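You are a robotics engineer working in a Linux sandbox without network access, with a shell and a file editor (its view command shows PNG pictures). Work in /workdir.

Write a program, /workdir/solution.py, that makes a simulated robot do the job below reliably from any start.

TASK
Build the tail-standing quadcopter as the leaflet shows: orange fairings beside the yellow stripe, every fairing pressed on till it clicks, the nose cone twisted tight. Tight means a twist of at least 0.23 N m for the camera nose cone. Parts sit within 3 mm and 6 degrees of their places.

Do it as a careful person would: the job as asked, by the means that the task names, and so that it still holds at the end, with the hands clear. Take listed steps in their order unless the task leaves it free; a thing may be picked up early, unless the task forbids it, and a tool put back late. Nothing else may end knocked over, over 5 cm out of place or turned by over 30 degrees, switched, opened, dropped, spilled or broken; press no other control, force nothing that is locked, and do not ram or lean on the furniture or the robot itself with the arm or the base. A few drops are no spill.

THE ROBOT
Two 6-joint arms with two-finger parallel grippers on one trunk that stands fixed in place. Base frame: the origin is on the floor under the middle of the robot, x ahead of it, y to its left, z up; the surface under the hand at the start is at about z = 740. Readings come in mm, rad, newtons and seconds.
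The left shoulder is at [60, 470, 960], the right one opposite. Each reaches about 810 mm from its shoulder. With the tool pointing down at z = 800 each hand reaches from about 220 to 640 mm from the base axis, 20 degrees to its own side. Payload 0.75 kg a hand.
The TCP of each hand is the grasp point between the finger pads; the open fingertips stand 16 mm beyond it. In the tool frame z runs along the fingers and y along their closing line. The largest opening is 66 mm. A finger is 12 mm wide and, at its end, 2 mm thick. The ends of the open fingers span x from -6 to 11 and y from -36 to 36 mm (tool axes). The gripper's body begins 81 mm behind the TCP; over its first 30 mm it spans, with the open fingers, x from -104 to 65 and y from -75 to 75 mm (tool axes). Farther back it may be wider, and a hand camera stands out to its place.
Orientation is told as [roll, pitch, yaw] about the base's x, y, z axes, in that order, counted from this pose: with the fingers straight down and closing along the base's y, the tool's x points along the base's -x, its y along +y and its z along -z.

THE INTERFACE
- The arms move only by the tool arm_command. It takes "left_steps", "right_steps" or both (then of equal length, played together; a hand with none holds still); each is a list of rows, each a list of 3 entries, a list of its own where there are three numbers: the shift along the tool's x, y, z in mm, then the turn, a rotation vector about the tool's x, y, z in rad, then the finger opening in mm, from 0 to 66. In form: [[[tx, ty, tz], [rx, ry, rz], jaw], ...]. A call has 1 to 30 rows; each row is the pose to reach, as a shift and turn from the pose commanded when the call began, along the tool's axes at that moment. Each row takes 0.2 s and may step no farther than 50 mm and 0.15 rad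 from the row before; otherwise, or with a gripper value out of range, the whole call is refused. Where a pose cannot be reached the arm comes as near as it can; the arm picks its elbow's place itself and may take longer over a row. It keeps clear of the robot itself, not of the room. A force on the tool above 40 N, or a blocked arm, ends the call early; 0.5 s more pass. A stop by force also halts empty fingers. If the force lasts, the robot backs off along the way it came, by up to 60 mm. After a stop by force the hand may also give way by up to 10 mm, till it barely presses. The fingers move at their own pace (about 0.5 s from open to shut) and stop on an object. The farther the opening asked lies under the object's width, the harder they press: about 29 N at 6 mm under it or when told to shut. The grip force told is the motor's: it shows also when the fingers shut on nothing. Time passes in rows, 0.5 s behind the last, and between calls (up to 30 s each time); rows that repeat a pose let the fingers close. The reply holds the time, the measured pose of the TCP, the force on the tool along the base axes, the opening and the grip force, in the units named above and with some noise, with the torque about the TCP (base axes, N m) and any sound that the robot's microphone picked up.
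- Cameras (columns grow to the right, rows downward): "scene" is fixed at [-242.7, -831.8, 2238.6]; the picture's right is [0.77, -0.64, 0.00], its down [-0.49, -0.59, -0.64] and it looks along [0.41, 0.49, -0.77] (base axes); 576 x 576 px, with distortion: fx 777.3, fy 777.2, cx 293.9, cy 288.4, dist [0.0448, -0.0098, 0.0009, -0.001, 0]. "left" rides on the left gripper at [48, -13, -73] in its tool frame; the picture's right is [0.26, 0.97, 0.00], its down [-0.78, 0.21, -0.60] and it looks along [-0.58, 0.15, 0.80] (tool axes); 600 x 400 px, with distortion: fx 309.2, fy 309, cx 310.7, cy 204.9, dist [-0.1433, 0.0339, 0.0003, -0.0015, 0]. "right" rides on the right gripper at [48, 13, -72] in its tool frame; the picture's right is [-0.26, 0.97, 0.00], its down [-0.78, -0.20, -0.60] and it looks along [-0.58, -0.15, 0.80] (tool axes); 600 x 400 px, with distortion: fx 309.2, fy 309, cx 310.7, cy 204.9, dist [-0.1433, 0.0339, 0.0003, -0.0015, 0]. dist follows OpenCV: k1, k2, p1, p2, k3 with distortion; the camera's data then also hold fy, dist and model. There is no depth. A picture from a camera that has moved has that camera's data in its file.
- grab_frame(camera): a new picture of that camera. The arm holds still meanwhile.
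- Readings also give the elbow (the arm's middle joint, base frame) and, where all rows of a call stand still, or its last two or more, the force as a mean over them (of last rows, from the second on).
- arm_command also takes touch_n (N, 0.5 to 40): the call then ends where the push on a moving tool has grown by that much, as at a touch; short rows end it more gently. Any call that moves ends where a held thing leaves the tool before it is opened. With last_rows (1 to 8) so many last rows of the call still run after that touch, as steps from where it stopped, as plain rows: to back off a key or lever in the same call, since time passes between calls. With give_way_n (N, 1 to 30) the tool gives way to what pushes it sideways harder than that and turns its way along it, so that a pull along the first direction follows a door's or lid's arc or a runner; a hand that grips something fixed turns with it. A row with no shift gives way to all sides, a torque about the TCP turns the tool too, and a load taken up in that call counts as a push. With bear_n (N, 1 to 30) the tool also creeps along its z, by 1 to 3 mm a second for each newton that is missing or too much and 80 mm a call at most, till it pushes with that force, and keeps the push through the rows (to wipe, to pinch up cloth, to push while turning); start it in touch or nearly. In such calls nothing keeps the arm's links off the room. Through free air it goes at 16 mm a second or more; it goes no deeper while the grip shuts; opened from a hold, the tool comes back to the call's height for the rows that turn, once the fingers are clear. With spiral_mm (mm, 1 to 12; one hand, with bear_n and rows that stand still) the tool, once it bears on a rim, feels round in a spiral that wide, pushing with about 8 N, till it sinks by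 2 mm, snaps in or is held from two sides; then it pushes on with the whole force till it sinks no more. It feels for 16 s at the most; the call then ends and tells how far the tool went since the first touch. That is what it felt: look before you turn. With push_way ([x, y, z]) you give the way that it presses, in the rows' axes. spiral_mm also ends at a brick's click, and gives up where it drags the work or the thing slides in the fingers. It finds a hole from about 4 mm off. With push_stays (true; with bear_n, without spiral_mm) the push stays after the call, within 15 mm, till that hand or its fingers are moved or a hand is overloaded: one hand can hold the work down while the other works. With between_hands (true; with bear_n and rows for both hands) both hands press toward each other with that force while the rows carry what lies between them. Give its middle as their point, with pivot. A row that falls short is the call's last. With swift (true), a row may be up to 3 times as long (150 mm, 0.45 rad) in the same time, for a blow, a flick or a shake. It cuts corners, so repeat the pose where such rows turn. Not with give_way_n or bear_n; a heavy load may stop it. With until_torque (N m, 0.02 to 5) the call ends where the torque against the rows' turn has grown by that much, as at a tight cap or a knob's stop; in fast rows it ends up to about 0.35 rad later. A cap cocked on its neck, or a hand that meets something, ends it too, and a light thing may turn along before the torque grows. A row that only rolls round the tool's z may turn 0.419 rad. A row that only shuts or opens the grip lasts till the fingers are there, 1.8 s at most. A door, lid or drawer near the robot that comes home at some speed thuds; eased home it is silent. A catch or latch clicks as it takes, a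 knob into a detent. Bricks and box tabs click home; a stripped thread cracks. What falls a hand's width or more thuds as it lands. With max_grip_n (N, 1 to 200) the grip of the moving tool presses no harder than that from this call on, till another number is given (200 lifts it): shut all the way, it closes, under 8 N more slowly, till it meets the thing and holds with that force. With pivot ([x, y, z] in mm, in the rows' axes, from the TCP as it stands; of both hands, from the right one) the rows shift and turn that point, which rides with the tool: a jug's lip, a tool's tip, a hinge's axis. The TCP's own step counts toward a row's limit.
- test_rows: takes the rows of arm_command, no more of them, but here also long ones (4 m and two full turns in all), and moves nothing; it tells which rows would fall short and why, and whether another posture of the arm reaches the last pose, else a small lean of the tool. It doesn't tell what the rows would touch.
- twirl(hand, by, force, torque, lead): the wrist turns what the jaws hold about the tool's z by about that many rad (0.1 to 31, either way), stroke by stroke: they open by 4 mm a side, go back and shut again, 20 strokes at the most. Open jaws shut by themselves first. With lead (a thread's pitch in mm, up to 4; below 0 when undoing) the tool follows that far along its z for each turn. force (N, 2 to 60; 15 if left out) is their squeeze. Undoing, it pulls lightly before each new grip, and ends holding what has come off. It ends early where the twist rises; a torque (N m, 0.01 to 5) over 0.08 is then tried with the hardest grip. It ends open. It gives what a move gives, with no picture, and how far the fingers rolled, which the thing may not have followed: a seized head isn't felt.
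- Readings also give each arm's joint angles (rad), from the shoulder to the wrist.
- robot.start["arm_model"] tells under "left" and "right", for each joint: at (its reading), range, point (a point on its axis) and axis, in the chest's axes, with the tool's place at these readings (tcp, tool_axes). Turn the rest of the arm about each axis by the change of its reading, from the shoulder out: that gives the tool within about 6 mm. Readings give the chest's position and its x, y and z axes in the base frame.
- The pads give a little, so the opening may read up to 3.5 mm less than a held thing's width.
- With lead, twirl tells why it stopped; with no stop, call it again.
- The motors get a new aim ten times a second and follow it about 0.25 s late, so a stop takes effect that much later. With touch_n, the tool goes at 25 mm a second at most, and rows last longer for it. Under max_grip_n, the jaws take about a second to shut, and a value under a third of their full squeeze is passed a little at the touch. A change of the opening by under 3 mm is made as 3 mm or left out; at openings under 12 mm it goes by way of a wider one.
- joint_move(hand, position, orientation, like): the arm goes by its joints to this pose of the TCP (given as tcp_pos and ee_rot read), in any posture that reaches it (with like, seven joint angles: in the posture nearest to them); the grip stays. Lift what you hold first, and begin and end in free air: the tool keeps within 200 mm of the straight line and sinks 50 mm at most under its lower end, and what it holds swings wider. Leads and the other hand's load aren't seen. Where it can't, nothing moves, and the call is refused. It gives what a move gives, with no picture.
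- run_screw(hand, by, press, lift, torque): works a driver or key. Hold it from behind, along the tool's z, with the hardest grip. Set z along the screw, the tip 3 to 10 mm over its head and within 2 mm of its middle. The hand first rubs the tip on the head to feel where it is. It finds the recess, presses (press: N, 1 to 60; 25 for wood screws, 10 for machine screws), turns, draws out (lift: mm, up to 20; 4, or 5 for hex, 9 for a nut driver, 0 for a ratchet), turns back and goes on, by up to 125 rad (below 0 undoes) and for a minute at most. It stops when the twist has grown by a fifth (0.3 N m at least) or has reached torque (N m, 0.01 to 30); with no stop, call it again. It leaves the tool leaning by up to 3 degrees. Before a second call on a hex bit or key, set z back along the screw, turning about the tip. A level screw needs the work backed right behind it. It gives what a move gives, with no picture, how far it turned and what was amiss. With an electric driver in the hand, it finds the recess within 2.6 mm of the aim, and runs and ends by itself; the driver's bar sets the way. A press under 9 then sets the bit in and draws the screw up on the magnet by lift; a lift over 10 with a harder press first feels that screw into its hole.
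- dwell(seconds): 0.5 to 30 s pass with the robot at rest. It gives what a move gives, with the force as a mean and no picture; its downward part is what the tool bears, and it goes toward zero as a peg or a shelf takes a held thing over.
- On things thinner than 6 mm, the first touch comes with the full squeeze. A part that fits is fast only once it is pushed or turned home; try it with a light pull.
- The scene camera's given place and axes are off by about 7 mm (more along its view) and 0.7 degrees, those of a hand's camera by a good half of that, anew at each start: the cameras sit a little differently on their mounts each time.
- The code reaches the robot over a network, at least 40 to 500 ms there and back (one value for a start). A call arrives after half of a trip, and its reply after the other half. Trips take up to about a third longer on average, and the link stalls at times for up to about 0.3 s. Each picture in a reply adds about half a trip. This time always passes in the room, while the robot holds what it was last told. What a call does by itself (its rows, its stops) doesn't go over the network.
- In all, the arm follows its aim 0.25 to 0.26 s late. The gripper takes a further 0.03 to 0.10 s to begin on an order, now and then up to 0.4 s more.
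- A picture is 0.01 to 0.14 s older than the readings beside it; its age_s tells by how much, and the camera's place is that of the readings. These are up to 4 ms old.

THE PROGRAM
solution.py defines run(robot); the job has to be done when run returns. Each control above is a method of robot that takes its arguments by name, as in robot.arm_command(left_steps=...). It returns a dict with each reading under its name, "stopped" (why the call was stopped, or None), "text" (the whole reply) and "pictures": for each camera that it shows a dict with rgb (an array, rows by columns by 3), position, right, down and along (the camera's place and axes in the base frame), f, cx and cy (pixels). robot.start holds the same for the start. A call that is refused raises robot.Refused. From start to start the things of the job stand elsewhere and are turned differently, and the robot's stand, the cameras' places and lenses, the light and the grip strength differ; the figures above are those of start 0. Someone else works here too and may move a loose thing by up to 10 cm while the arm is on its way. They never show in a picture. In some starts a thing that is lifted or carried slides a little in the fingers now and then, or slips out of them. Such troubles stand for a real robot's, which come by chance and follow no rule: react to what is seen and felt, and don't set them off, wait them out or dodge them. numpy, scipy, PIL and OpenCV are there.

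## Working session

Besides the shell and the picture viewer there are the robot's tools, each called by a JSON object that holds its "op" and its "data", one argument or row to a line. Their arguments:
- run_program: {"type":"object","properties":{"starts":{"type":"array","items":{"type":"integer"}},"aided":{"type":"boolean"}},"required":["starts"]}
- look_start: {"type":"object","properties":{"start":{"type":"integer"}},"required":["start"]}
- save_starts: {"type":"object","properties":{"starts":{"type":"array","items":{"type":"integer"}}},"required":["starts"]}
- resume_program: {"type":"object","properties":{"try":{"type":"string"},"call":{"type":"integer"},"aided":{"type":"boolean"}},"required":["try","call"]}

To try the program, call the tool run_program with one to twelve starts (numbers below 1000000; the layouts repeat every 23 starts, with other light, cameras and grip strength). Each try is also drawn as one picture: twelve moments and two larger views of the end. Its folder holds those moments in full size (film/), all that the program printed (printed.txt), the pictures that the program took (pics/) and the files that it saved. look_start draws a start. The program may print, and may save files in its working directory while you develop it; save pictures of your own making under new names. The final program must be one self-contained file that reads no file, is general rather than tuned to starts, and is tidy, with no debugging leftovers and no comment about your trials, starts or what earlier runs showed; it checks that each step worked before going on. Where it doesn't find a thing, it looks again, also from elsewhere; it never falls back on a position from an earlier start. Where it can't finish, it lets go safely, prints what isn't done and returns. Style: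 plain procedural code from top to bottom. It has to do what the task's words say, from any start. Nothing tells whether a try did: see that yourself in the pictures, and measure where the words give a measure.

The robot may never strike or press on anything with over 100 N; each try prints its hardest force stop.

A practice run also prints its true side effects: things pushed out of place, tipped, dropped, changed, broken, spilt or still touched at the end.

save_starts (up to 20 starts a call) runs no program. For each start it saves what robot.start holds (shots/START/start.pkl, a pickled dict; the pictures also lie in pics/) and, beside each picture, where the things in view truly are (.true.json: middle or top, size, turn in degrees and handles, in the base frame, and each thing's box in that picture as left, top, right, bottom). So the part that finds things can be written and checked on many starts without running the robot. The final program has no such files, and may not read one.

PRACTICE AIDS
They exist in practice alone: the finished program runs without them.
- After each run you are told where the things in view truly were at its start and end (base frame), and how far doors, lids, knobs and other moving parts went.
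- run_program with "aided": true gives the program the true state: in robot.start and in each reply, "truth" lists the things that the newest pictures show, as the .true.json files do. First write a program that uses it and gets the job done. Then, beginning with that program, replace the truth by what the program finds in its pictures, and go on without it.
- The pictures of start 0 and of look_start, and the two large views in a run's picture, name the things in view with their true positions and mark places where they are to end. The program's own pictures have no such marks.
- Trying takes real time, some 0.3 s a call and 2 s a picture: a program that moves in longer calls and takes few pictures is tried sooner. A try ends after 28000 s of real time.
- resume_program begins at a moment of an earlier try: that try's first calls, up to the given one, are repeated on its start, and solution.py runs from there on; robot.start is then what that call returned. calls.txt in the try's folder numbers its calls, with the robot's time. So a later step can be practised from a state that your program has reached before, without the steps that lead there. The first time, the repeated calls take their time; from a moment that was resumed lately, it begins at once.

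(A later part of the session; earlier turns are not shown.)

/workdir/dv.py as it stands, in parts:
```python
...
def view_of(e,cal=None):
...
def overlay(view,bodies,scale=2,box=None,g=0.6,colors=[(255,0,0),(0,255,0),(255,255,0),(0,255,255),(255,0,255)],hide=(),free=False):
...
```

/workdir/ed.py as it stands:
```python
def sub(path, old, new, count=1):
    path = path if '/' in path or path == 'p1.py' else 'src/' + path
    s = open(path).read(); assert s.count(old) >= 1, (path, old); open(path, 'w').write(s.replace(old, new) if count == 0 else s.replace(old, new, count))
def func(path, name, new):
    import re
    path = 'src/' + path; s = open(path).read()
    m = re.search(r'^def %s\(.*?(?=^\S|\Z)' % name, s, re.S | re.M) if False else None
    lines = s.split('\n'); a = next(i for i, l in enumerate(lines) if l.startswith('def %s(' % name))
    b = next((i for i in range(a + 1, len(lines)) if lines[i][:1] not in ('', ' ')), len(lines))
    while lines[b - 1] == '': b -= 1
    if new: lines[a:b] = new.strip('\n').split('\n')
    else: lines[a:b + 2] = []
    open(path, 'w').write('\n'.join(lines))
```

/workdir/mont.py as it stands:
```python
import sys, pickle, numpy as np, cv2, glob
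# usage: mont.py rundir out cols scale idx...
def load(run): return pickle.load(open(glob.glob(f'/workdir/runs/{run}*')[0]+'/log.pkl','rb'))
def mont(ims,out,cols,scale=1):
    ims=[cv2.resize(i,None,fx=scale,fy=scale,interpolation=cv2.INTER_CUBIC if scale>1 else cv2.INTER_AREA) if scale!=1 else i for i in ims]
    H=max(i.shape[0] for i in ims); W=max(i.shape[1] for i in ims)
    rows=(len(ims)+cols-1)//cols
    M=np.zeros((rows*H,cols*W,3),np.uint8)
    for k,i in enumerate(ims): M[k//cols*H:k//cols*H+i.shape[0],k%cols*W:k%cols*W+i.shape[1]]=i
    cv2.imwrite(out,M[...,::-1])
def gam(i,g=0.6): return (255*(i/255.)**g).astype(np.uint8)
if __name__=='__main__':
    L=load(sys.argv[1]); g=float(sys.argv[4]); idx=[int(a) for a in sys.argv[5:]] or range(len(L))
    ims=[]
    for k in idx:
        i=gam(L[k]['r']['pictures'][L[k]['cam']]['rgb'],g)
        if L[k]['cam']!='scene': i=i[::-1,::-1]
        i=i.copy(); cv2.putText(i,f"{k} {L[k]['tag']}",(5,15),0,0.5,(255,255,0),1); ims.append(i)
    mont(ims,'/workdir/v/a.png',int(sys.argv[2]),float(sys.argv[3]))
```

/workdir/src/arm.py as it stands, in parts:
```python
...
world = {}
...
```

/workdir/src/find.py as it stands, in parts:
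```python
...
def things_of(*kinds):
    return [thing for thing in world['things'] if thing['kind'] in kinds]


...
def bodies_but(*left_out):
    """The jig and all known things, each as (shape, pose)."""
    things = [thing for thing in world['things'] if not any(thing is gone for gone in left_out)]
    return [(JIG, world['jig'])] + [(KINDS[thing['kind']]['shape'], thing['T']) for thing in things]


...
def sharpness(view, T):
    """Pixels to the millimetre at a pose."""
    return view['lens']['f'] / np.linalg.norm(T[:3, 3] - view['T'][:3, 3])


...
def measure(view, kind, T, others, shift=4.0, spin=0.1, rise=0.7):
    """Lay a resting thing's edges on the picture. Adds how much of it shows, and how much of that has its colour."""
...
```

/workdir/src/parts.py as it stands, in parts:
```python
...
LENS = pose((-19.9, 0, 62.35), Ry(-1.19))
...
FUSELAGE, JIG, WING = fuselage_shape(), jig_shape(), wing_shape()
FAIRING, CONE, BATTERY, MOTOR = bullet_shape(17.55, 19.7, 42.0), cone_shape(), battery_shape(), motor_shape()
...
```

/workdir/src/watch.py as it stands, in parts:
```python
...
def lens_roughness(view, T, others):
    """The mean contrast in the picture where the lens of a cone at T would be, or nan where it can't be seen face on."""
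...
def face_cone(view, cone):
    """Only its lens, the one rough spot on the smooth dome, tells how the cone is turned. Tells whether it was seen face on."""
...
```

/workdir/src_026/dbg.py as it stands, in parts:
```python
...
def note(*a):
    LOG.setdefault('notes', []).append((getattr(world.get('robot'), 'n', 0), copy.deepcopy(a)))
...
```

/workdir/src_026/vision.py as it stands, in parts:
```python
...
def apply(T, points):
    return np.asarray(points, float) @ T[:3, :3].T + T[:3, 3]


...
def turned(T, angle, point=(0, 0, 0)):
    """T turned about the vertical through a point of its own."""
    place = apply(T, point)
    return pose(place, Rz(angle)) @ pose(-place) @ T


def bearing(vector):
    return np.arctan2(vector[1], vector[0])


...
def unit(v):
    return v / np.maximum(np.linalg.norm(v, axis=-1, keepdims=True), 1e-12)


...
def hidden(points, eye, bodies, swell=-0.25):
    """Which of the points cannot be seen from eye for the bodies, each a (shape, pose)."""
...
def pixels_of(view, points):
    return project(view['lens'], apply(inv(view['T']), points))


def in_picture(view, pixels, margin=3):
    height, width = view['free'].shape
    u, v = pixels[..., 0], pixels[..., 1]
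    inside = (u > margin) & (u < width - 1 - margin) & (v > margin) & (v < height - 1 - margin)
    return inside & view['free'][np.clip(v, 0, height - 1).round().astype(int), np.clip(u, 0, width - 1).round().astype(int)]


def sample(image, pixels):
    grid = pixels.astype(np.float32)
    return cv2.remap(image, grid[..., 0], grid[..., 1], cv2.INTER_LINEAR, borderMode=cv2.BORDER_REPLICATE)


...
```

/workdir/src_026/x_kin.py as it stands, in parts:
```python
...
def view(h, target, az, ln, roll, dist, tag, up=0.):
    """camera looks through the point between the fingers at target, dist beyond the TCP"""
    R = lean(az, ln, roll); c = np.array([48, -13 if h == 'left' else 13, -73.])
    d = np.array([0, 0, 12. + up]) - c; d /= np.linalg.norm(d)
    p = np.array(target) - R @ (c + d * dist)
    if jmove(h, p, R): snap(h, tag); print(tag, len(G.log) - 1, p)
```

```bash
cd /workdir && cat src/arm.py src/hand.py src/full.py src/dbg.py m6.py
```

```text
# ---------------------------------------------------------------- the arms and their errors

HANDS = ('left', 'right')
TABLE_HEIGHT = 740.0
DOWN = np.diag([-1.0, 1.0, -1.0])
UPPER_ARM, FOREARM, HAND_LENGTH, ELBOW_OFFSET = 305.85, 300.0, 199.75, 0.19595
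JOINT_SIGNS = {'left': np.array([-1, 1, 1, -1, 1, -1]), 'right': np.ones(6)}
JOINT_LOW = np.array([-2.0, -1.6, 0.0, -2.95, 0.12, -2.95])
JOINT_HIGH = np.array([2.0, 1.215, 2.9, 2.95, 2.15, 2.95])
# Per arm: offsets of the six joints, shift and turn of its base, shift and turn of its camera on the mount.
ARM_ERRORS = np.r_[0.025, 0.008, 0.008, 0.06, 0.03, 0.04, [5, 5, 2], [0.007] * 3, [3] * 3, [0.006] * 3]

# How far the joints give, in rad per N m, and how far an aim must lead to move them when they bear no load.
GIVE = np.array([0.005, 0.003, 0.003, 0.010, 0.008, 0.015])
STICTION = np.array([0.0036, 0.0028, 0.0028, 0.002, 0.002, 0.004])

world = {}
arms = {}


def other(hand):
    return HANDS[1 - HANDS.index(hand)]


def chain(hand, q, errors=np.zeros(18)):
    """Tool pose, joint axes and points on them, for joint readings q and the given errors of the arm."""
    q = q + errors[:6]
    shoulder = arms[hand]['shoulder'] + errors[6:9]
    base = turn(errors[9:12]) @ Rz(q[0])
    forearm = base @ Ry(q[1] + q[2])
    rolled = forearm @ Rz(q[3])
    R = rolled @ Ry(q[4]) @ Rz(q[5])
    elbow = shoulder + base @ Ry(q[1] + ELBOW_OFFSET)[:, 2] * UPPER_ARM
    wrist = elbow + forearm[:, 2] * FOREARM
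    axes = np.array([base[:, 2], base[:, 1], base[:, 1], forearm[:, 2], rolled[:, 1], R[:, 2]])
    return pose(wrist + R[:, 2] * HAND_LENGTH, R), axes, np.array([shoulder, shoulder, elbow, wrist, wrist, wrist])


def turn_slopes(axes, points, place):
    """Nudges of a pose at place, one column for a unit turn about each axis."""
    return np.vstack([np.cross(axes, place - points).T, axes.T])


def tool_at(hand, q):
    return chain(hand, q, arms[hand]['errors'])[0]


def tool_pose(hand):
    return tool_at(hand, arms[hand]['q'])


def camera_mount(hand):
    return nudged(arms[hand]['mount'], arms[hand]['errors'][12:])


def camera_slopes(hand, q, place):
    """Nudges of a pose at place that rides with the camera, one column for each error of the arm."""
    tool, axes, points = chain(hand, q, arms[hand]['errors'])
    eye = (tool @ camera_mount(hand))[:3, 3]
    shifts = np.eye(6)[:, :3]
    return np.hstack([turn_slopes(axes, points, place), shifts, turn_slopes(np.eye(3), points[0], place),
                      shifts @ tool[:3, :3], turn_slopes(tool[:3, :3].T, eye, place)])


def joints_for(hand, T, reach=601.0):
    """Joint readings that put the true tool at T, or None."""
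    errors = arms[hand]['errors']
    T = inv(pose(arms[hand]['shoulder'] + errors[6:9], turn(errors[9:12]))) @ T
    wrist = T[:3, 3] - HAND_LENGTH * T[:3, 2]
    span = np.linalg.norm(wrist)
    if not 200 < span < reach:
        return None
    bend = np.arccos((span ** 2 - UPPER_ARM ** 2 - FOREARM ** 2) / (2 * UPPER_ARM * FOREARM))
    rise = np.arctan2(np.hypot(*wrist[:2]), wrist[2]) - np.arctan2(FOREARM * np.sin(bend), UPPER_ARM + FOREARM * np.cos(bend))
    base = np.arctan2(wrist[1], wrist[0])
    M = (Rz(base) @ Ry(rise + bend)).T @ T[:3, :3]
    q = np.array([base, rise - ELBOW_OFFSET, bend + ELBOW_OFFSET, np.arctan2(M[1, 2], M[0, 2]),
                  np.arccos(np.clip(M[2, 2], -1, 1)), np.arctan2(M[2, 1], -M[2, 0])]) - errors[:6]
    return q if np.all((q > JOINT_LOW) & (q < JOINT_HIGH)) else None


def leaning(heading, lean, roll=0.0):
    """Tool axes with the fingers leaning from the vertical toward the heading."""
    return Rz(heading) @ Ry(-lean) @ DOWN @ Rz(roll)


def read_pose(hand, reply):
    return pose(reply[hand + '_tcp_pos'], Rotation.from_euler('xyz', reply[hand + '_ee_rot']).as_matrix() @ DOWN)


def take_readings(reply):
    """Keep the reply; the coarse joint readings are sharpened by the finer reading of the tool's pose."""
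    world['reply'] = reply
    scale = np.repeat([1 / 0.12, 1 / 0.001], 3)
    for hand in HANDS:
        q = np.delete(reply[hand + '_joint angles'], 2) * JOINT_SIGNS[hand]
        T, axes, points = chain(hand, q)
        J = turn_slopes(axes, points, T[:3, 3]) * scale[:, None]
        arms[hand]['q'] = q + np.linalg.solve(J.T @ J + np.eye(6) / 0.0015 ** 2, J.T @ (gap(read_pose(hand, reply), T) * scale))
        arms[hand]['width'] = reply[hand + '_gripper_width']
    return reply


def begin(robot):
    start = robot.start
    world.clear()
    world.update(robot=robot, sightings=[], things=[], heard='', ready=False, slack=0.0, entered=set())
    world['jig'] = world['first_jig'] = pose((0, 0, TABLE_HEIGHT))
    for hand in HANDS:
        arms[hand] = dict(shoulder=np.round(np.add(start['chest position'], start['arm_model'][hand]['point'][1])),
                          mount=inv(read_pose(hand, start)) @ make_view(start['pictures'][hand])['told'],
                          errors=np.zeros(18), jaw=66.0, held=None, adrift=True)
    take_readings(start)
    for hand in HANDS:
        arms[hand]['aim'] = arms[hand]['q'].copy()


# ---------------------------------------------------------------- moving

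def rows_between(hand, first, last, pace):
    """Joint vectors from first to last, so close that each makes a row."""
    for count in itertools.count(1):
        path = [first + (last - first) * k / count for k in range(count + 1)]
        poses = [chain(hand, q)[0] for q in path]
        steps = np.array([gap(b, a) for a, b in zip(poses, poses[1:])])
        longest = max(np.linalg.norm(steps[:, :3], axis=1).max() / pace, np.linalg.norm(steps[:, 3:], axis=1).max() / 0.14)
        if longest <= 1 and np.abs(last - first).max() / count < 0.2:
            return path[1:]


def play(hand, aims, pace=45.0, hold=0):
    """Lead the arm's aim through these joint vectors. Tells whether all rows ran."""
    arm = arms[hand]
    if arm['adrift']:
        settle(hand)
    path = [q for a, b in zip([arm['aim']] + list(aims), aims) for q in rows_between(hand, a, b, pace)]
    path += path[-1:] * hold
    for first in range(0, len(path), 28):
        part = path[first:first + 28]
        back = inv(chain(hand, arm['aim'])[0])
        steps = [back @ chain(hand, q)[0] for q in part]
        rows = [[S[:3, 3].tolist(), turn_of(S[:3, :3]).tolist(), float(arm['jaw'])] for S in steps]
        reply = take_readings(world['robot'].arm_command(**{hand + '_steps': rows}))
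        world['heard'] += reply['text'].partition('heard')[2]
        arm['aim'] = part[-1]
        if reply['stopped'] or 'approached as far as' in reply['text']:
            arm.update(aim=arm['q'] + dead_band(hand, arm['q'])[0], adrift=True)
            return False
    return True


def settle(hand):
    """Make the arm's aim known again after a call that ended early: a move by the joints sets it outright."""
    arm, robot = arms[hand], world['robot']
    arm.update(aim=arm['q'] + dead_band(hand, arm['q'])[0], adrift=False)
    T = chain(hand, arm['aim'])[0]
    try:
        take_readings(robot.joint_move(hand=hand, position=T[:3, 3].tolist(),
                                       orientation=Rotation.from_matrix(T[:3, :3] @ DOWN).as_euler('xyz').tolist(),
                                       like=np.insert(arm['aim'] * JOINT_SIGNS[hand], 2, 0).tolist()))
    except robot.Refused:
        arm['aim'] = arm['q'].copy()


def dead_band(hand, q):
    """Middle and half width of the range of aims, counted from q, in which sag and friction keep the joints at q."""
    tool, axes, points = chain(hand, q)
    loads = ((7.85, (points[0] + points[2]) / 2, 2), (7.16, (points[2] + points[3]) / 2, 3), (7.06, apply(tool, [-15, 0, -105]), 6))
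    torque = sum(-weight / 1000 * turn_slopes(axes, points, place)[2] * (np.arange(6) < joints) for weight, place, joints in loads)
    return -GIVE * torque, STICTION + 0.0015 * np.abs(torque)


def aims_for(hand, path, start):
    """Aims that lead the joints along the path by as much as sag and friction hold them back."""
    aims, at = [], start
    for q in path:
        way = np.sign(q - at) * (np.abs(q - at) > 0.0006)
        middle, half = dead_band(hand, q)
        aims.append(q + middle + way * half)
        at = np.where(way != 0, q, at)
    return aims


def drive(hand, path, pace=45.0, hold=1):
    return play(hand, aims_for(hand, path, arms[hand]['q']), pace, hold)


def within_reach(hand, T, reach=602.0):
    """T, drawn level toward the shoulder as far as the arm's length demands."""
    wrist = T[:3, 3] - HAND_LENGTH * T[:3, 2] - arms[hand]['shoulder'] - arms[hand]['errors'][6:9]
    excess = np.hypot(*wrist[:2]) - np.sqrt(max(reach ** 2 - wrist[2] ** 2, 0))
    return pose(-max(excess, 0) * unit(wrist * [1, 1, 0])) @ T


def straight(hand, first, last, step=12.0):
    """Joint vectors along the straight way between two tool poses, or None where part of it is out of reach."""
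    way = gap(last, first)
    count = int(max(np.linalg.norm(way[:3]) / step, np.linalg.norm(way[3:]) / 0.1)) + 1
    path = [joints_for(hand, within_reach(hand, nudged(first, way * k / count), 603.5), 604.0) for k in range(1, count + 1)]
    return None if any(q is None for q in path) else path


def glide(hand, goal, step=12.0, hold=1):
    path = straight(hand, tool_pose(hand), goal, step)
    return path is not None and drive(hand, path, hold=hold)


def hover(hand, goal, point, good, tries, rise=10.0):
    """Come down onto the goal over and over, each time allowing for the last miss, till a point of the tool misses it
    by so little that good(miss, tries so far) holds. Tells whether it came near.

    Every joint arrives moving, and the same way each time, so that its friction acts alike."""
    arm = arms[hand]
    q, over = joints_for(hand, goal, 604.0), joints_for(hand, within_reach(hand, raised(goal, rise), 604.0), 604.5)
    if q is None or over is None:
        return False
    tool, axes, points = chain(hand, q, arm['errors'])
    J = turn_slopes(axes, points, apply(tool, point))
    back = np.where(np.linalg.solve(J, np.eye(6)[2]) < 0, -1, 1) * np.maximum(np.abs(over - q), [0.005, 0.005, 0.006, 0.012, 0.012, 0.012])
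    aims = aims_for(hand, [over] + [q + share * back for share in (1, 0.6, 0.35, 0.15, 0)], q)
    trim = np.zeros(6)
    for k in range(tries):
        if not play(hand, [aims[n] + trim for n in (0, 0, 1, 1, 2, 3, 4, 5)], hold=2):
            return False
        miss = apply(tool_pose(hand), point) - apply(goal, point)
        if good(miss, k):
            break
        trim -= J[:3].T @ np.linalg.solve(J[:3] @ J[:3].T + 30.0 ** 2 * np.eye(3), np.clip(miss, -3, 3) * [0.6, 0.6, 0.4])
    note('hover', k + 1, miss)
    return np.hypot(*miss[:2]) < 3 and miss[2] < 6


def ease(hand, shift):
    """Go on by a small shift from where the tool is, keeping the lead that the joints have."""
    arm = arms[hand]
    start = tool_pose(hand)
    path = straight(hand, start, pose(shift) @ start, 2.0)
    return path is not None and play(hand, [q + arm['aim'] - arm['q'] for q in path], hold=1)


def bear(hand, force, point, base, rows=3):
    """Push down on a point of the tool with a force in N, by leading the aim beyond base as far as the joints give."""
    arm = arms[hand]
    tool, axes, points = chain(hand, arm['q'])
    aim = base - GIVE * turn_slopes(axes, points, apply(tool, point))[2] * force / 1000
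    return play(hand, [arm['aim'] + (aim - arm['aim']) * (k + 1) / rows for k in range(rows)], hold=2)


def relax(hand):
    """Take back whatever lead or push the aim has, so that the tool stays where it is when the fingers open."""
    return play(hand, [arms[hand]['q'] + dead_band(hand, arms[hand]['q'])[0]], hold=1)


def set_jaw(hand, opening):
    arms[hand]['jaw'] = opening
    return play(hand, [arms[hand]['aim']], hold=3)


# ---------------------------------------------------------------- the gripper's shape

def finger_shape(side):
    """One finger in tool axes, with the inner face of its tip at y = 0."""
    shape = new_shape()
    sections = ((-1.2, 7.8, 0, 2.4, 16.7), (-13.8, 14.8, 3.3, 16.5, -17), (-20.8, 19, 5.4, 23.5, -35), (-27, 22, 7.5, 26.5, -50))
    blade = [(x, y, z) for x0, x1, y0, y1, z in sections for x in (x0, x1) for y in (y0, y1)]
    knuckle = [(18.3 + 9.6 * np.cos(a), y, -49.7 + 9.6 * np.sin(a)) for a in np.arange(12) * np.pi / 6 for y in (7, 26.5)]
    root = list(itertools.product((-38, 16), (7, 29), (-80, -46)))
    for corners in (blade, knuckle, root):
        add_hull(shape, np.array(corners) * [1, side, 1])
    return shape


FINGERS = {side: finger_shape(side) for side in (-1, 1)}


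def fingers_of(hand):
    return [(FINGERS[side], tool_pose(hand) @ pose((0, side * arms[hand]['width'] / 2, 0))) for side in (-1, 1)]


def finger_free(hand, view):
    """The part of a hand camera's picture that its own fingers leave free."""
    doubt = np.sqrt(np.diag(world['spread'])[18 * HANDS.index(hand):][12:15].max())
    return cv2.distanceTransform(1 - cover(view, fingers_of(hand)), cv2.DIST_L2, 3) > 3 + 7 * doubt


FINGER_BALLS = np.array([(x, y, z, r) for xs, y, z, r in (
    ((1, 5.5), 1.5, 14.5, 2.2), ((-1, 3, 7), 3, 9, 3.2), ((-3, 2, 7), 5, 2, 4.5), ((-5, 1, 7), 7.3, -7, 5.8),
    ((-7, 0.5, 8), 10, -17, 7.5), ((-10, 0, 9), 13, -30, 9.5), ((-16, 0, 17), 17, -47, 11.5), ((-8, 11), 17, -65, 14)) for x in xs])
PALM_BALLS = np.array([(x, y, -92, 17) for x in (-3, 11) for y in range(-60, 61, 20)]
                      + [(x, y, -82, 14) for x in (35, 52) for y in (-14, 0, 14)]
                      + [(-83, y, -115, 32) for y in (-8, 8)] + [(-45, 0, -118, 22), (-8, 0, -125, 34), (-5, 0, -160, 38), (0, 0, -200, 42)])


# The room that is wanted around each sphere of the two fingers, the palm and the arm.
MARGINS = np.repeat([6.0, 15.0, 30.0], [2 * len(FINGER_BALLS), len(PALM_BALLS), 12])
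TRUNK = new_shape()
add_hull(TRUNK, list(itertools.product((-300, 200), (-700, 700), (600, 845))))


def balls_of(hand, q, width):
    """Spheres (x, y, z, radius) that cover the gripper and the arm."""
    tool, _, points = chain(hand, q, arms[hand]['errors'])
    finger = FINGER_BALLS + [0, width / 2, 0, 0]
    balls = np.vstack([finger, finger * [1, -1, 1, 1], PALM_BALLS])
    balls[:, :3] = apply(tool, balls[:, :3])
    share = np.linspace(0.15, 1, 6)[:, None]
    links = [np.c_[points[a] + share * (points[b] - points[a]), np.full(6, radius)] for a, b, radius in ((3, 2, 42), (2, 1, 60))]
    return np.vstack([balls] + links)


def balls_in(shape, T):
    """Points at the middles and corners of a body's hulls, as spheres without size."""
    points = np.vstack([np.vstack([corners[::len(corners) // 24 + 1], middle]) for _, middle, _, corners in shape['hulls']])
    return np.c_[apply(T, points), np.zeros(len(points))]


def solids_of(bodies):
    """The planes, middles and radii of the bodies' hulls, in the base frame."""
    hulls = [(planes @ inv(T), apply(T, middle), radius) for shape, T in bodies for planes, middle, radius, _ in shape['hulls']]
    planes, middles, radii = zip(*hulls)
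    return planes, np.array(middles), np.array(radii)


def gaps(balls, solids, enough=30.0):
    """How far each sphere is from the nearest solid, or enough."""
    planes, middles, radii = solids
    least = np.full(len(balls), enough)
    for k in np.flatnonzero((cdist(balls[:, :3], middles) - balls[:, 3:] - radii < enough).any(0)):
        least = np.minimum(least, (balls[:, :3] @ planes[k][:, :3].T + planes[k][:, 3]).max(1) - balls[:, 3])
    return least

class Late(Exception): pass
_play = play
def play(*a, **k):
    if world['reply']['clock'] > CAP: raise Late
    return _play(*a, **k)
CAP = 1900
@guarded
def run(robot):
    try:
        if not get_ready(Spy(robot)): return print('not ready')
        stage()
        print('undone', build())
        park('left'); park('right')
    except Late: print('late', len(open_steps()))

import pickle, time, copy, os, sys
np.set_printoptions(suppress=True, precision=2, linewidth=200)
LOG = dict(calls=[], pics=[]); T0 = time.time()
def slim(r): return {k: v for k, v in r.items() if k not in ('pictures', 'arm_model')}
class Spy:
    def __init__(s, robot, n0=0):
        s.r = robot; s.start = robot.start; s.Refused = robot.Refused; s.n = n0; s.truth = robot.start.get('truth')
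    def __getattr__(s, name):
        f = getattr(s.r, name)
        def call(**kw):
            s.n += 1
            if LOG['pics'] and 'after' not in LOG['pics'][-1]: LOG['pics'][-1]['after'] = snapshot(True)
            t0 = time.time(); r = f(**kw); LOG['t_' + name] = LOG.get('t_' + name, 0) + time.time() - t0
            if r.get('truth'): s.truth = r['truth']
            e = dict(n=s.n, name=name, kw={k: v for k, v in kw.items() if 'steps' not in k}, r=slim(r), tag=LOG.get('tag', ''),
                     aim={h: arms[h]['aim'].copy() for h in arms if 'aim' in arms[h]})
            LOG['calls'].append(e)
            if name == 'grab_frame':
                c = kw['camera']
                LOG['pics'].append(dict(n=s.n, tag=LOG.get('tag', ''), cam=c, r=r, state=slim(world['reply']), snap=snapshot(True)))
            else:
                ex = [l for l in r['text'].split('\n') if not l.startswith(('left_', 'right_', 'chest', 'clock', 'stop')) and 'joints allow' not in l]
                if ex or r['stopped']: note('!!', (r['stopped'] or '')[:110], ' | '.join(ex)[:220])
            return r
        return call
def snapshot(light=False):
    memo = {id(t['view']): 0 for t in world.get('things', []) + [a['held'] for a in arms.values() if a['held']] if 'view' in t}
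    return copy.deepcopy(({k: v for k, v in world.items() if k not in ('robot', 'reply') and not (light and k in ('sightings', 'scene'))}, arms), memo)
def checkpoint(name):
    pickle.dump((world['robot'].n, snapshot()), open(f'cp_{name}.pkl', 'wb')); print('CP', name, world['robot'].n)
def restore(robot, path, call=None):
    import glob
    n, (w, a) = pickle.load(open(glob.glob('/workdir/runs/' + path)[0], 'rb'))
    world.clear(); world.update(w); arms.update(a); world['robot'] = Spy(robot, call or n)
    if 'left_tcp_pos' in robot.start: take_readings(robot.start)
    else: take_readings(world['robot'].dwell(seconds=0.5))
def dump():
    print('real', int(time.time() - T0), {k[2:]: int(v) for k, v in LOG.items() if k.startswith('t_')})
    open('notes.txt', 'w').write(''.join('%d %s\n' % (n, ' '.join(fmt(x) for x in a)) for n, a in LOG.get('notes', [])))
    pickle.dump(LOG['pics'], open('log.pkl', 'wb')); pickle.dump(LOG['calls'], open('calls.pkl', 'wb'))
def tag(t): LOG['tag'] = t
def truth(name):
    t = world['robot'].truth
    t = t['things'] if isinstance(t, dict) and 'things' in t else t
    return [x for x in t if x['name'] == name]
D = np.radians
def guarded(f):
    def run(robot):
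        try: f(robot)
        except Exception:
            import traceback; print(traceback.format_exc()[-1200:])
        dump()
    return run
def note(*a):
    LOG.setdefault('notes', []).append((getattr(world.get('robot'), 'n', 0), copy.deepcopy(a)))
def fmt(x):
    if isinstance(x, (float, np.floating)): return '%.2f' % x
    if isinstance(x, (np.ndarray, list)): return '[' + ' '.join(('%.1f' if abs(v) > 0.25 else '%.2f') % v for v in x) + ']'
    if isinstance(x, tuple) and len(x) == 16: return '%.0f,%.0f,%.0f,z%.1f' % (x[3], x[7], np.degrees(np.arctan2(x[4], x[0])), x[10])
    if isinstance(x, tuple): return '(' + ','.join(fmt(v) for v in x) + ')'
    return str(x)
def stage():
    take_readings(world['robot'].dwell(seconds=0.5))
    pickle.dump((world['robot'].n, snapshot()), open(f"cp_{world['robot'].n}.pkl", 'wb')); note('CP', len(open_steps()), 'open', world['reply']['clock'])
from dv import *
keep=pickle.load(open('/tmp/cones.pkl','rb')); LL={}
for run,n in keep:
    if run not in LL: LL={run:load(run)}; print('\n'+run[9:],end=': ')
    e=[e for e in LL[run] if e['n']==n][0]; v=view_of(e); t=things_of('cone')[0]; o=bodies_but(t)
    t['T']=measure(v,'cone',t['T'],o,1.0,0.1)['T']
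    r=np.array([lens_roughness(v,turned(t['T'],a),o) for a in np.arange(48)*np.pi/24]); y0=bearing(t['T'][:3,0])
    s=face_cone(v,t)
    print('%d %s%.1f/%d %.0f>%.0f'%(n,'*' if s else '',np.nanmax(r)/np.nanpercentile(r,25) if np.isfinite(r).any() else 0,np.isfinite(r).sum(),np.degrees(y0),np.degrees(bearing(t['T'][:3,0]))),end=' | ')
```

```bash
cd /workdir && grep -n "def face_cone" -A22 src_026/watch.py; cat m5.py; cat dv.py; python3 m6.py
```

```text
48:def face_cone(view, cone):
49-    """Only its lens tells how the cone is turned, so all turns are tried."""
50-    others = bodies_but(cone)
51-    trials = [measure(view, 'cone', turned(cone['T'], angle), others, 0.5, 0.15) for angle in np.arange(20) * np.pi / 10]
52-    cone['T'] = max(trials, key=lambda fit: fit['count'] * (1.4 - 0.4 / max(fit['share'], 0.01)))['T']
53-
54-
55-def measure_seated(view, kind, seat, T, others):
56-    """The best fit of a part in a seat, at its place or as far above it as it may have stuck."""
57-    shift, spin = dict(slot=(0.5, 0.025), bay=(0.6, 0.02), nose=(0.8, 0.2), stand=(2.0, 0)).get(seat[0], (1.5, 0))
58-    best = measure(view, kind, T, others, shift, spin, 1.0)
59-    for height in np.arange(4, SEATS[seat[0]][0] + 2, 4) if best['share'] < 0.6 else ():
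60-        fit = measure(view, kind, raised(seat_pose(seat), height), others, shift, spin, 2.0)
61-        if fit['share'] > best['share'] + 0.15 and fit['count'] > best['count']:
62-            best = fit
63-    note('seated', kind, seat, gap(best['T'], seat_pose(seat))[[0, 1, 2, 5]], best['share'], best['colour'], best['shown'])
64-    return best
65-
66-
67-def least_shown(kind):
68-    """How much of a seated part must show for it to be judged; motors and the battery are mostly sunk in their seats."""
69-    return dict(motor=0.15, battery=0.12).get(kind, 0.3)
70-
from dv import *
ims=[]; keep=[]
for d in sorted(glob.glob('runs/026_start*')):
    run=d[5:]; L=load(run); k=0
    notes=[l.split() for l in open(d+'/notes.txt')]
    first=[int(p[0]) for p in notes if p[1:3]==['MOVE','cone']]
    if not first: continue
    for e in L:
        if e['cam']=='scene' or e['n']<first[0] or e['snap'][1][e['cam']]['held']: continue
        v=view_of(e); t=things_of('cone')
        if not t: continue
        t=t[0]; s=sharpness(v,t['T'])
        if s>1.2 and showing(v,CONE,t['T'],bodies_but(t))[1]>0.4:
            keep.append((run,e['n'])); k+=1
            if k in(1,4,6) :
                im=cv2.resize(overlay(v,[],1,(apply(t['T'],[0,0,45]),min(85*s,399),min(85*s,399)),0.45),(170,170)); cv2.putText(im,'%s/%d'%(run[9:],e['n']),(2,12),0,0.4,(255,255,0)); ims.append(im)
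pickle.dump(keep,open('/tmp/cones.pkl','wb')); print(len(keep))
mont(ims,'v/a.png',7)
# offline access to the program's modules
import os,sys,glob
os.chdir('/workdir')
for f in ['head','vision','parts','arm','calib']+[x for x in ['hand','find','plan','watch','task'] if os.path.exists(f'src/{x}.py')]+['dbg']: exec(compile(open(f'/workdir/src/{f}.py').read(),f+'.py','exec'))
from mont import load, mont, gam
def use(e):
    w,a=copy.deepcopy(e['snap']); world.clear(); world.update(w); world.setdefault('sightings',[]); arms.update(a); world['reply']=e['state']
def view_of(e,cal=None):
    use(e)
    if cal:
        for h in HANDS: arms[h]['errors']=cal[1][1][h]['errors']
        world['jig']=cal[1][0]['jig']
    c=e['cam']; v=make_view(e['r']['pictures'][c]); v['camera']=c
    if c in HANDS:
        v['q']=arms[c]['q'].copy(); v['T']=tool_pose(c)@camera_mount(c)
        if 'finger_free' in globals(): v['free']=finger_free(c,v)
    return v
def cp(path): return pickle.load(open(glob.glob('/workdir/runs/'+path)[0],'rb'))
def calls(run): return pickle.load(open(glob.glob(f'/workdir/runs/{run}*')[0]+'/calls.pkl','rb'))
def overlay(view,bodies,scale=2,box=None,g=0.6,colors=[(255,0,0),(0,255,0),(255,255,0),(0,255,255),(255,0,255)],hide=(),free=False):
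    im=gam(view['rgb'].astype(np.uint8),g)
    if free: im=np.where(view['free'][...,None],im,(im*np.array([1,0.8,0.5])).astype(np.uint8))
    im=cv2.resize(im,None,fx=scale,fy=scale,interpolation=cv2.INTER_CUBIC)
    for i,(s,T) in enumerate(bodies):
        _,_,uv,n=visible_edges(view,s,T,list(bodies)+list(hide))
        for u in uv:
            p=((u+0.5)*scale-0.5).round().astype(int); cv2.circle(im,(int(p[0]),int(p[1])),1 if scale>=3 else 0,colors[i%len(colors)],-1)
    if box is not None:
        c,w,h=box; c=pixels_of(view,np.array(c,float)) if len(c)==3 else c
        x0=int(np.clip(c[0]-w/2,0,view['rgb'].shape[1]-w)*scale); y0=int(np.clip(c[1]-h/2,0,view['rgb'].shape[0]-h)*scale); im=im[y0:y0+int(h*scale),x0:x0+int(w*scale)]
    if view.get('camera')!='scene': im=im[::-1,::-1]
    return np.ascontiguousarray(im)
def rectify(v,T,ur,vr,s=4,g=0.5,grid=10):
    # plane = T's x (columns) and y (rows)
    U,V=np.meshgrid(np.arange(ur[0],ur[1],1/s),np.arange(vr[0],vr[1],1/s)); P=np.stack([U,V,0*U],-1)
    im=gam(np.clip(sample(v['rgb'],pixels_of(v,apply(T,P))),0,255).astype(np.uint8),g)
    for u in range(int(np.ceil(ur[0]/grid)*grid),int(ur[1]),grid):
        for w in range(int(np.ceil(vr[0]/grid)*grid),int(vr[1]),grid): cv2.circle(im,(int((u-ur[0])*s),int((w-vr[0])*s)),2 if u==0 or w==0 else 1,(255,0,0),-1)
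        if u%(2*grid)==0: cv2.putText(im,str(u),(int((u-ur[0])*s)-10,12),0,0.4,(0,0,255),1)
    for w in range(int(np.ceil(vr[0]/grid/2)*grid*2),int(vr[1]),2*grid): cv2.putText(im,str(w),(2,int((w-vr[0])*s)+4),0,0.4,(0,0,255),1)
    return im
def plot(panels,cols,out='v/a.png',W=420,H=330):
    ims=[]
    for title,series in panels:
        im=np.full((H,W,3),255,np.uint8); X=np.concatenate([s[0] for s in series]); Y=np.concatenate([s[1] for s in series])
        x0,x1,y0,y1=X.min(),X.max(),Y.min(),Y.max(); f=lambda x,y:(int(30+(x-x0)/(x1-x0+1e-9)*(W-40)),int(H-20-(y-y0)/(y1-y0+1e-9)*(H-40)))
        cv2.line(im,f(x0,0),f(x1,0),(200,200,200)); cv2.line(im,f(0,y0),f(0,y1),(200,200,200))
        for s,c in zip(series,[(220,0,0),(0,150,0),(0,0,230),(0,0,0),(230,140,0),(160,0,160)]*3):
            for x,y in zip(s[0],s[1]): cv2.circle(im,f(x,y),2,c,-1)
            if len(s)>2: cv2.polylines(im,[np.array([f(x,y) for x,y in zip(s[0],s[1])])],False,c)
        cv2.putText(im,f'{title} x[{x0:.1f},{x1:.1f}] y[{y0:.1f},{y1:.1f}]',(5,14),0,0.45,(0,0,0),1); ims.append(im)
    mont(ims,out,cols)

46: 696 *13.0/17 13>13 | 698 *12.3/15 14>13 | 716 *5.7/17 90>90 | 721 2.2/17 88>88 | 723 *5.7/16 87>-71 | 745 *2.6/17 28>-141 | 749 *24.4/17 29>32 | 751 *25.1/16 29>21 | 766 *18.0/17 -6>7 | 
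47: 1020 *8.8/16 25>25 | 1022 *4.0/15 25>32 | 1027 *10.1/16 25>16 | 
50: 585 *12.0/16 5>-4 | 587 *5.5/15 4>4 | 616 *4.1/17 91>79 | 619 *3.8/17 91>86 | 621 *5.1/16 89>127 | 643 *7.6/17 29>20 | 645 *32.8/17 30>38 | 647 *21.4/15 29>22 | 664 *21.2/17 -1>1 | 
56: 852 *6.8/17 -4>-13 | 854 *5.3/15 -4>-9 | 876 *5.0/17 89>89 | 881 *2.7/17 91>53 | 883 *5.7/16 95>-64 | 905 *6.1/17 37>1 | 907 *10.9/17 38>29 | 909 *9.0/15 37>20 | 925 *10.8/17 -1>-16 | 
58: 618 *6.0/17 -12>-3 | 620 *4.6/15 -11>-2 | 625 *5.2/16 -13>-12 | 627 *3.3/14 -14>-38 | 632 *5.0/16 -12>-3 | 636 *6.0/16 166>-12 | 640 *8.1/16 -12>-11 | 642 *6.1/15 -9>-12 | 647 *5.8/17 -13>-3 | 651 *7.2/16 -12>-11 | 653 *5.0/15 -11>-20 | 658 *5.1/16 -12>-5 | 660 *4.0/15 -11>59 | 
60: 653 *11.8/17 -3>-30 | 657 *8.4/17 -30>-30 | 659 *3.0/15 -30>-23 | 680 *2.6/17 90>74 | 685 *3.2/17 91>51 | 687 *4.7/16 92>-65 | 709 *4.5/17 38>4 | 711 *8.9/16 31>24 | 713 *9.9/15 32>30 | 727 *13.3/17 1>0 | 
62: 577 *6.6/16 24>15 | 579 *5.8/14 24>54 | 584 *7.6/16 24>24 | 588 *7.0/16 25>33 | 590 *3.0/14 25>29 | 607 *2.7/17 93>77 | 610 *2.9/17 93>88 | 612 *3.6/15 93>93 | 634 *7.3/17 34>29 | 637 *9.2/17 30>20 | 639 *10.8/16 28>22 | 660 *15.5/16 -11>-11 | 
63: 703 *6.3/17 28>19 | 705 *5.4/16 28>19 | 721 *5.4/16 90>81 | 724 *6.1/17 90>86 | 726 *5.2/16 89>81 | 748 *6.9/17 29>20 | 750 *15.7/17 31>20 | 752 *18.4/15 31>21 | 773 *14.3/17 -10>1 | 
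64: 555 *9.5/16 -9>1 | 557 2.5/15 -8>137 | 581 *4.2/16 88>87 | 584 *3.5/17 -170>91 | 586 *3.3/15 -167>88 | 620 *4.9/16 89>5 | 623 *10.6/17 -5>-5 | 625 *5.5/15 -4>-9 | 653 *4.2/16 90>75 | 657 *3.3/18 91>-71 | 659 *4.7/16 96>-66 | 681 *3.7/17 38>-131 | 683 *10.7/17 29>14 | 685 *10.3/16 27>21 | 705 *14.2/17 -12>-1 | 
```

```bash
cd /workdir && python3 m5.py && ls runs/026_start46 | head -30 && grep -n "cone" runs/026_start*/printed.txt | head
```

```text
89
calls.pkl
calls.txt
cp_160.pkl
cp_180.pkl
cp_207.pkl
cp_226.pkl
cp_260.pkl
cp_269.pkl
cp_304.pkl
cp_330.pkl
cp_360.pkl
cp_386.pkl
cp_411.pkl
cp_429.pkl
cp_471.pkl
cp_498.pkl
cp_52.pkl
cp_610.pkl
cp_635.pkl
cp_668.pkl
cp_69.pkl
cp_694.pkl
cp_717.pkl
cp_97.pkl
film
film.png
log.pkl
notes.txt
pics
printed.txt
runs/026_start58/printed.txt:1:undone ['cone in nose 0']
```

View /workdir/v/a.png

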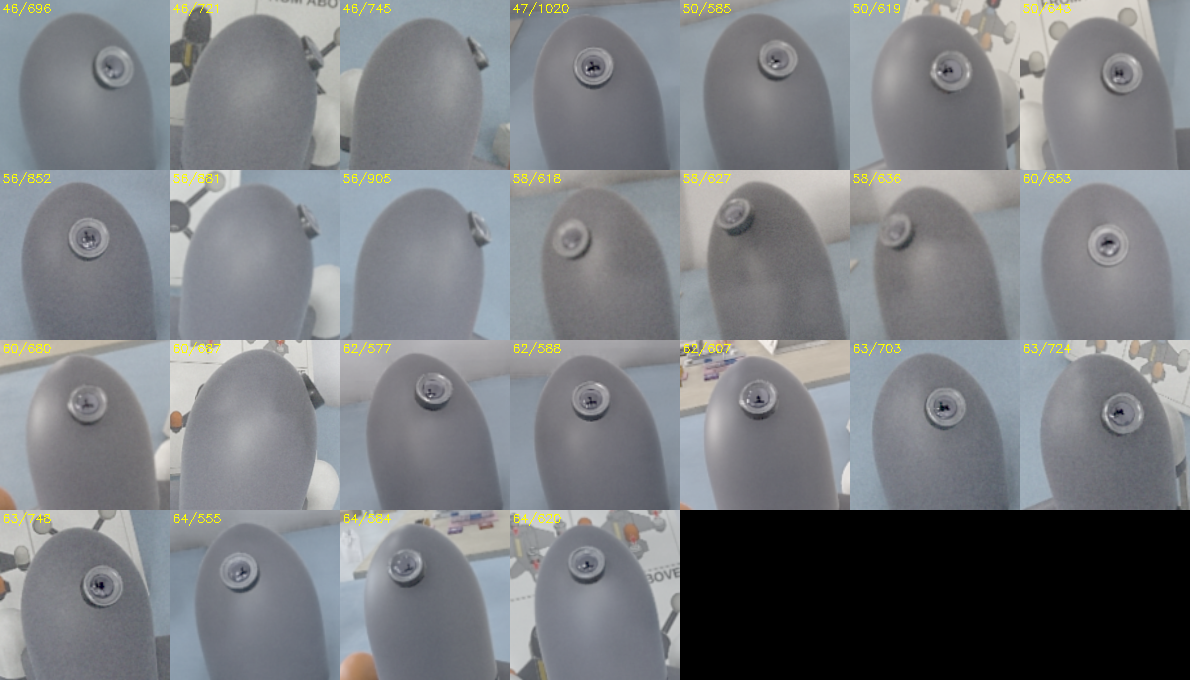

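```bash
cd /workdir && cat > /tmp/e.py <<'EOF'
from ed import *
func('watch.py','lens_roughness','''def lens_roughness(view, T, others):
    """The mean contrast in the picture where the lens of a cone at T would be, or nan where it can't be seen face on."""
    lens = T @ LENS
    points = apply(lens, [(r * np.cos(a), r * np.sin(a), 0.3) for r in (2, 4, 6) for a in np.arange(12) * np.pi / 6])
    pixels = pixels_of(view, points)
    seen = in_picture(view, pixels) & ~hidden(points, view['T'][:3, 3], others)
    if unit(view['T'][:3, 3] - lens[:3, 3]) @ lens[:3, 2] < 0.62 or seen.mean() < 0.8:
        return np.nan
    step = max(1.0, 0.7 * sharpness(view, lens))
    left, right, up, down = (sample(view['tone'], pixels[None, seen] + step * np.array(way)).mean(2) for way in ((-1, 0), (1, 0), (0, -1), (0, 1)))
    return np.median(np.hypot(right - left, down - up))
''')
func('watch.py','face_cone','''def face_cone(view, cone):
    """Only its lens, the one rough spot on the smooth dome, tells how the cone is turned. Tells whether it was seen face on."""
    others = bodies_but(cone)
    poses = [turned(cone['T'], angle) for angle in np.arange(60) * np.pi / 30]
    rough = np.array([lens_roughness(view, T, others) for T in poses])
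    seen = np.isfinite(rough).sum() > 7 and np.nanmax(rough) > 3.5 * np.nanmin(rough)
    if seen or np.isfinite(rough[0]):
        starts = np.flatnonzero(rough > 0.6 * np.nanmax(rough)) if seen else np.flatnonzero(np.isnan(rough))[::3]
        trials = [measure(view, 'cone', poses[k], others, 0.5, 0.1) for k in starts]
        cone['T'] = max(trials, key=lambda fit: fit['count'] * (1.4 - 0.4 / max(fit['share'], 0.01)))['T']
    note('lens', seen, np.degrees(bearing(cone['T'][:3, 0])))
    return seen
''')
EOF
python3 /tmp/e.py; sed -i 's/np.nanpercentile(r,25)/np.nanmin(r)/; s/np.arange(48)\*np.pi\/24/np.arange(60)*np.pi\/30/' m6.py; python3 m6.py
```

```text
46: 696 *16.4/17 13>13 | 698 *16.4/16 14>13 | 716 *7.1/17 90>90 | 721 1.5/17 88>88 | 723 2.6/16 87>87 | 745 2.5/17 28>28 | 749 *38.2/17 29>28 | 751 *42.0/16 29>29 | 766 *21.6/17 -6>-4 | 
47: 1020 *28.2/17 25>25 | 1022 *9.1/15 25>25 | 1027 *17.4/17 25>25 | 
50: 585 *23.5/17 5>5 | 587 *14.1/15 4>4 | 616 *4.9/16 91>91 | 619 *3.7/17 91>91 | 621 *6.8/16 89>89 | 643 *19.5/17 29>30 | 645 *41.7/17 30>30 | 647 *36.5/15 29>29 | 664 *31.3/16 -1>-1 | 
56: 852 *12.5/17 -4>-4 | 854 *15.1/16 -4>-3 | 876 *13.9/17 89>89 | 881 2.1/17 91>91 | 883 2.2/16 95>95 | 905 3.2/17 37>37 | 907 *12.2/17 38>29 | 909 *10.7/16 37>30 | 925 *16.7/17 -1>-2 | 
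58: 618 *11.1/17 -12>-12 | 620 *10.7/15 -11>-11 | 625 *8.3/16 -13>-13 | 627 *7.6/14 -14>-10 | 632 *7.6/17 -12>-12 | 636 *12.0/17 166>-13 | 640 *7.7/16 -12>-11 | 642 *5.6/14 -9>-9 | 647 *10.1/17 -13>-12 | 651 *7.7/17 -12>-11 | 653 *5.1/14 -11>-10 | 658 *10.0/16 -12>-12 | 660 *11.5/14 -11>-11 | 
60: 653 *17.4/17 -3>-30 | 657 *21.1/17 -30>-30 | 659 *13.7/15 -30>-30 | 680 *11.8/17 90>91 | 685 2.4/17 91>91 | 687 2.3/16 92>92 | 709 2.5/17 38>38 | 711 *9.9/17 31>31 | 713 *9.4/16 32>30 | 727 *11.9/16 1>1 | 
62: 577 *20.9/16 24>24 | 579 *16.8/14 24>24 | 584 *18.8/16 24>24 | 588 *22.2/16 25>25 | 590 *16.2/14 25>25 | 607 *13.8/17 93>88 | 610 *6.5/17 93>88 | 612 *5.2/16 93>87 | 634 *21.9/16 34>29 | 637 *16.3/17 30>29 | 639 *15.9/16 28>27 | 660 *16.6/17 -11>-11 | 
63: 703 *13.3/16 28>28 | 705 *12.5/15 28>28 | 721 *7.4/17 90>90 | 724 *6.8/16 90>90 | 726 *6.8/16 89>89 | 748 *11.6/17 29>30 | 750 *17.0/17 31>30 | 752 *22.0/16 31>31 | 773 *15.3/17 -10>-1 | 
64: 555 *39.1/17 -9>-9 | 557 *14.9/14 -8>-8 | 581 *23.7/17 88>87 | 584 *19.4/17 -170>82 | 586 *13.6/14 -167>84 | 620 *15.3/16 89>-4 | 623 *25.8/17 -5>-5 | 625 *23.6/16 -4>-4 | 653 *19.4/16 90>90 | 657 1.9/17 91>91 | 659 2.0/16 96>96 | 681 2.6/17 38>38 | 683 *18.5/17 29>29 | 685 *14.6/16 27>27 | 705 *17.8/17 -12>-12 | 
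```

```bash
cd /workdir && for s in 62 64 63; do echo == $s; grep -E "twist|stroke|fitted \(nose|seated cone" runs/026_start$s/notes.txt | cut -c1-90 | tail -32 | awk '{printf "%s; ", $0} END {print ""}'; done; ls runs/026_start62/film; cat > m7.py <<'EOF'
from dv import *
ims=[]
for run,n in (('026_start62',660),('026_start64',705),('026_start63',773),('026_start50',664)):
    L=load(run); e=[e for e in L if e['n']==n][0]; v=view_of(e); t=things_of('cone')[0]; face_cone(v,t); s=sharpness(v,t['T'])
    print(run,np.degrees(bearing(t['T'][:3,0])),np.degrees(bearing(world['fuselage'][:3,0])),t['T'][:3,3])
    ims.append(cv2.resize(overlay(v,[(CONE,t['T']),(FUSELAGE,world['fuselage'])],2,(apply(t['T'],[0,0,20]),min(140*s,399),min(140*s,399)),0.45),(400,400)))
mont(ims,'v/a.png',4)
EOF
python3 m7.py
```

```text
== 62
612 seated cone (nose,0) [-0.8 -0.8 2.9 0.06] 0.70 0.97 0.81; 619 twist -4.45 0.15 ; 620 twist -9.26 0.12 ; 621 twist -13.61 0.10 ; 622 twist -18.35 0.13 ; 623 twist -22.98 0.12 ; 624 twist -27.44 0.07 ; 625 twist -31.69 0.09 ; 626 twist -36.93 -0.02 ; 627 twist -41.27 0.10 ; 628 twist -45.80 0.10 ; 629 twist -50.22 0.15 ; 630 twist -54.58 0.17 ; 631 twist -59.22 0.14 ; 634 seated cone (nose,0) [-0.5 -0.5 1.2 -1.0] 0.57 0.68 0.78; 634 stroke right 0.17 34.17 132.33; 637 seated cone (nose,0) [-0.5 -0.3 0.8 -1.1] 0.64 0.77 0.78; 639 seated cone (nose,0) [-0.7 -0.6 1.0 -1.1] 0.67 0.56 0.77; 646 twist -4.60 0.22 ; 647 twist -8.77 0.23 ; 648 twist -13.61 0.25 ; 649 twist -18.19 0.35 ; 650 twist -22.64 0.28 ; 651 twist -27.26 0.27 ; 652 twist -31.24 0.64 ; 653 twist -33.72 0.61 ; 654 twist -35.57 0.66 ; 655 twist -38.22 0.28 ; 656 twist -40.18 0.62 ; 657 twist -42.02 1.00 ; 660 seated cone (nose,0) [-0.02 -0.6 -0.7 -1.7] 0.53 0.80 0.76; 660 stroke left 1.00 -10.24 130.44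; 
== 64
657 seated cone (nose,0) [-0.5 0.3 3.4 0.04] 0.64 0.96 0.84; 659 seated cone (nose,0) [-0.5 0.3 3.5 0.13] 0.78 0.96 0.85; 666 twist -4.10 0.17 ; 667 twist -9.03 0.16 ; 668 twist -13.53 0.13 ; 669 twist -18.40 0.17 ; 670 twist -22.88 0.14 ; 671 twist -27.16 0.09 ; 672 twist -31.87 0.10 ; 673 twist -36.22 0.09 ; 674 twist -41.08 0.09 ; 675 twist -45.41 0.14 ; 676 twist -50.24 0.14 ; 677 twist -55.04 0.11 ; 678 twist -59.68 0.06 ; 681 seated cone (nose,0) [-0.05 0.23 0.9 -0.9] 0.70 0.95 0.81; 681 stroke left 0.17 36.12 131.96; 683 seated cone (nose,0) [-0.16 0.16 1.4 -1.0] 0.63 0.95 0.80; 685 seated cone (nose,0) [-0.20 0.3 1.5 -1.1] 0.64 0.97 0.80; 692 twist -4.53 0.14 ; 693 twist -8.93 0.24 ; 694 twist -13.37 0.25 ; 695 twist -18.02 0.30 ; 696 twist -22.63 0.30 ; 697 twist -27.09 0.38 ; 698 twist -31.55 0.55 ; 699 twist -33.56 0.57 ; 700 twist -36.06 0.48 ; 701 twist -38.63 0.29 ; 702 twist -40.49 0.78 ; 705 seated cone (nose,0) [0.13 -0.5 -0.20 -1.8] 0.51 0.93 0.77; 705 stroke left 0.78 -10.77 130.84; 
== 63
726 seated cone (nose,0) [0.00 0.3 3.0 -0.02] 0.75 0.99 0.81; 733 twist -4.24 0.19 ; 734 twist -8.94 0.13 ; 735 twist -13.39 0.14 ; 736 twist -18.40 0.15 ; 737 twist -22.94 0.14 ; 738 twist -27.70 0.13 ; 739 twist -31.99 0.10 ; 740 twist -36.51 0.07 ; 741 twist -41.40 0.15 ; 742 twist -45.92 0.10 ; 743 twist -50.32 0.11 ; 744 twist -54.63 0.11 ; 745 twist -59.55 0.09 ; 748 seated cone (nose,0) [-0.22 0.5 1.1 -1.1] 0.72 0.99 0.78; 748 stroke right 0.19 28.86 132.46; 750 seated cone (nose,0) [-0.3 0.24 1.0 -1.0] 0.71 0.91 0.76; 752 seated cone (nose,0) [-0.3 0.06 1.0 -1.0] 0.68 0.96 0.74; 759 twist -4.53 0.22 ; 760 twist -8.83 0.21 ; 761 twist -13.61 0.22 ; 762 twist -18.04 0.31 ; 763 twist -22.54 0.31 ; 764 twist -27.17 0.32 ; 765 twist -31.12 0.60 ; 766 twist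 -33.72 0.48 ; 767 twist -35.86 0.46 ; 768 twist -38.34 0.31 ; 769 twist -40.57 0.36 ; 770 twist -42.37 0.75 ; 773 seated cone (nose,0) [-0.8 0.4 0.21 -1.8] 0.57 0.94 0.76; 773 stroke right 0.75 -10.50 131.59; 
00_0s.png
01_38s.png
02_86s.png
03_155s.png
04_220s.png
05_310s.png
06_428s.png
07_594s.png
08_773s.png
09_954s.png
10_1117s.png
11_1245s.png
026_start62 -10.76367321547514 -0.38765587203513013 [523.66  -4.86 870.09]
026_start64 -11.882986243967501 -1.0049819079962337 [521.89  -2.76 871.18]
026_start63 -0.8594927980906429 0.6120013256183485 [523.33 -97.04 871.4 ]
026_start50 -1.3750244208187157 1.151275111513376 [522.84   1.03 871.71]
```

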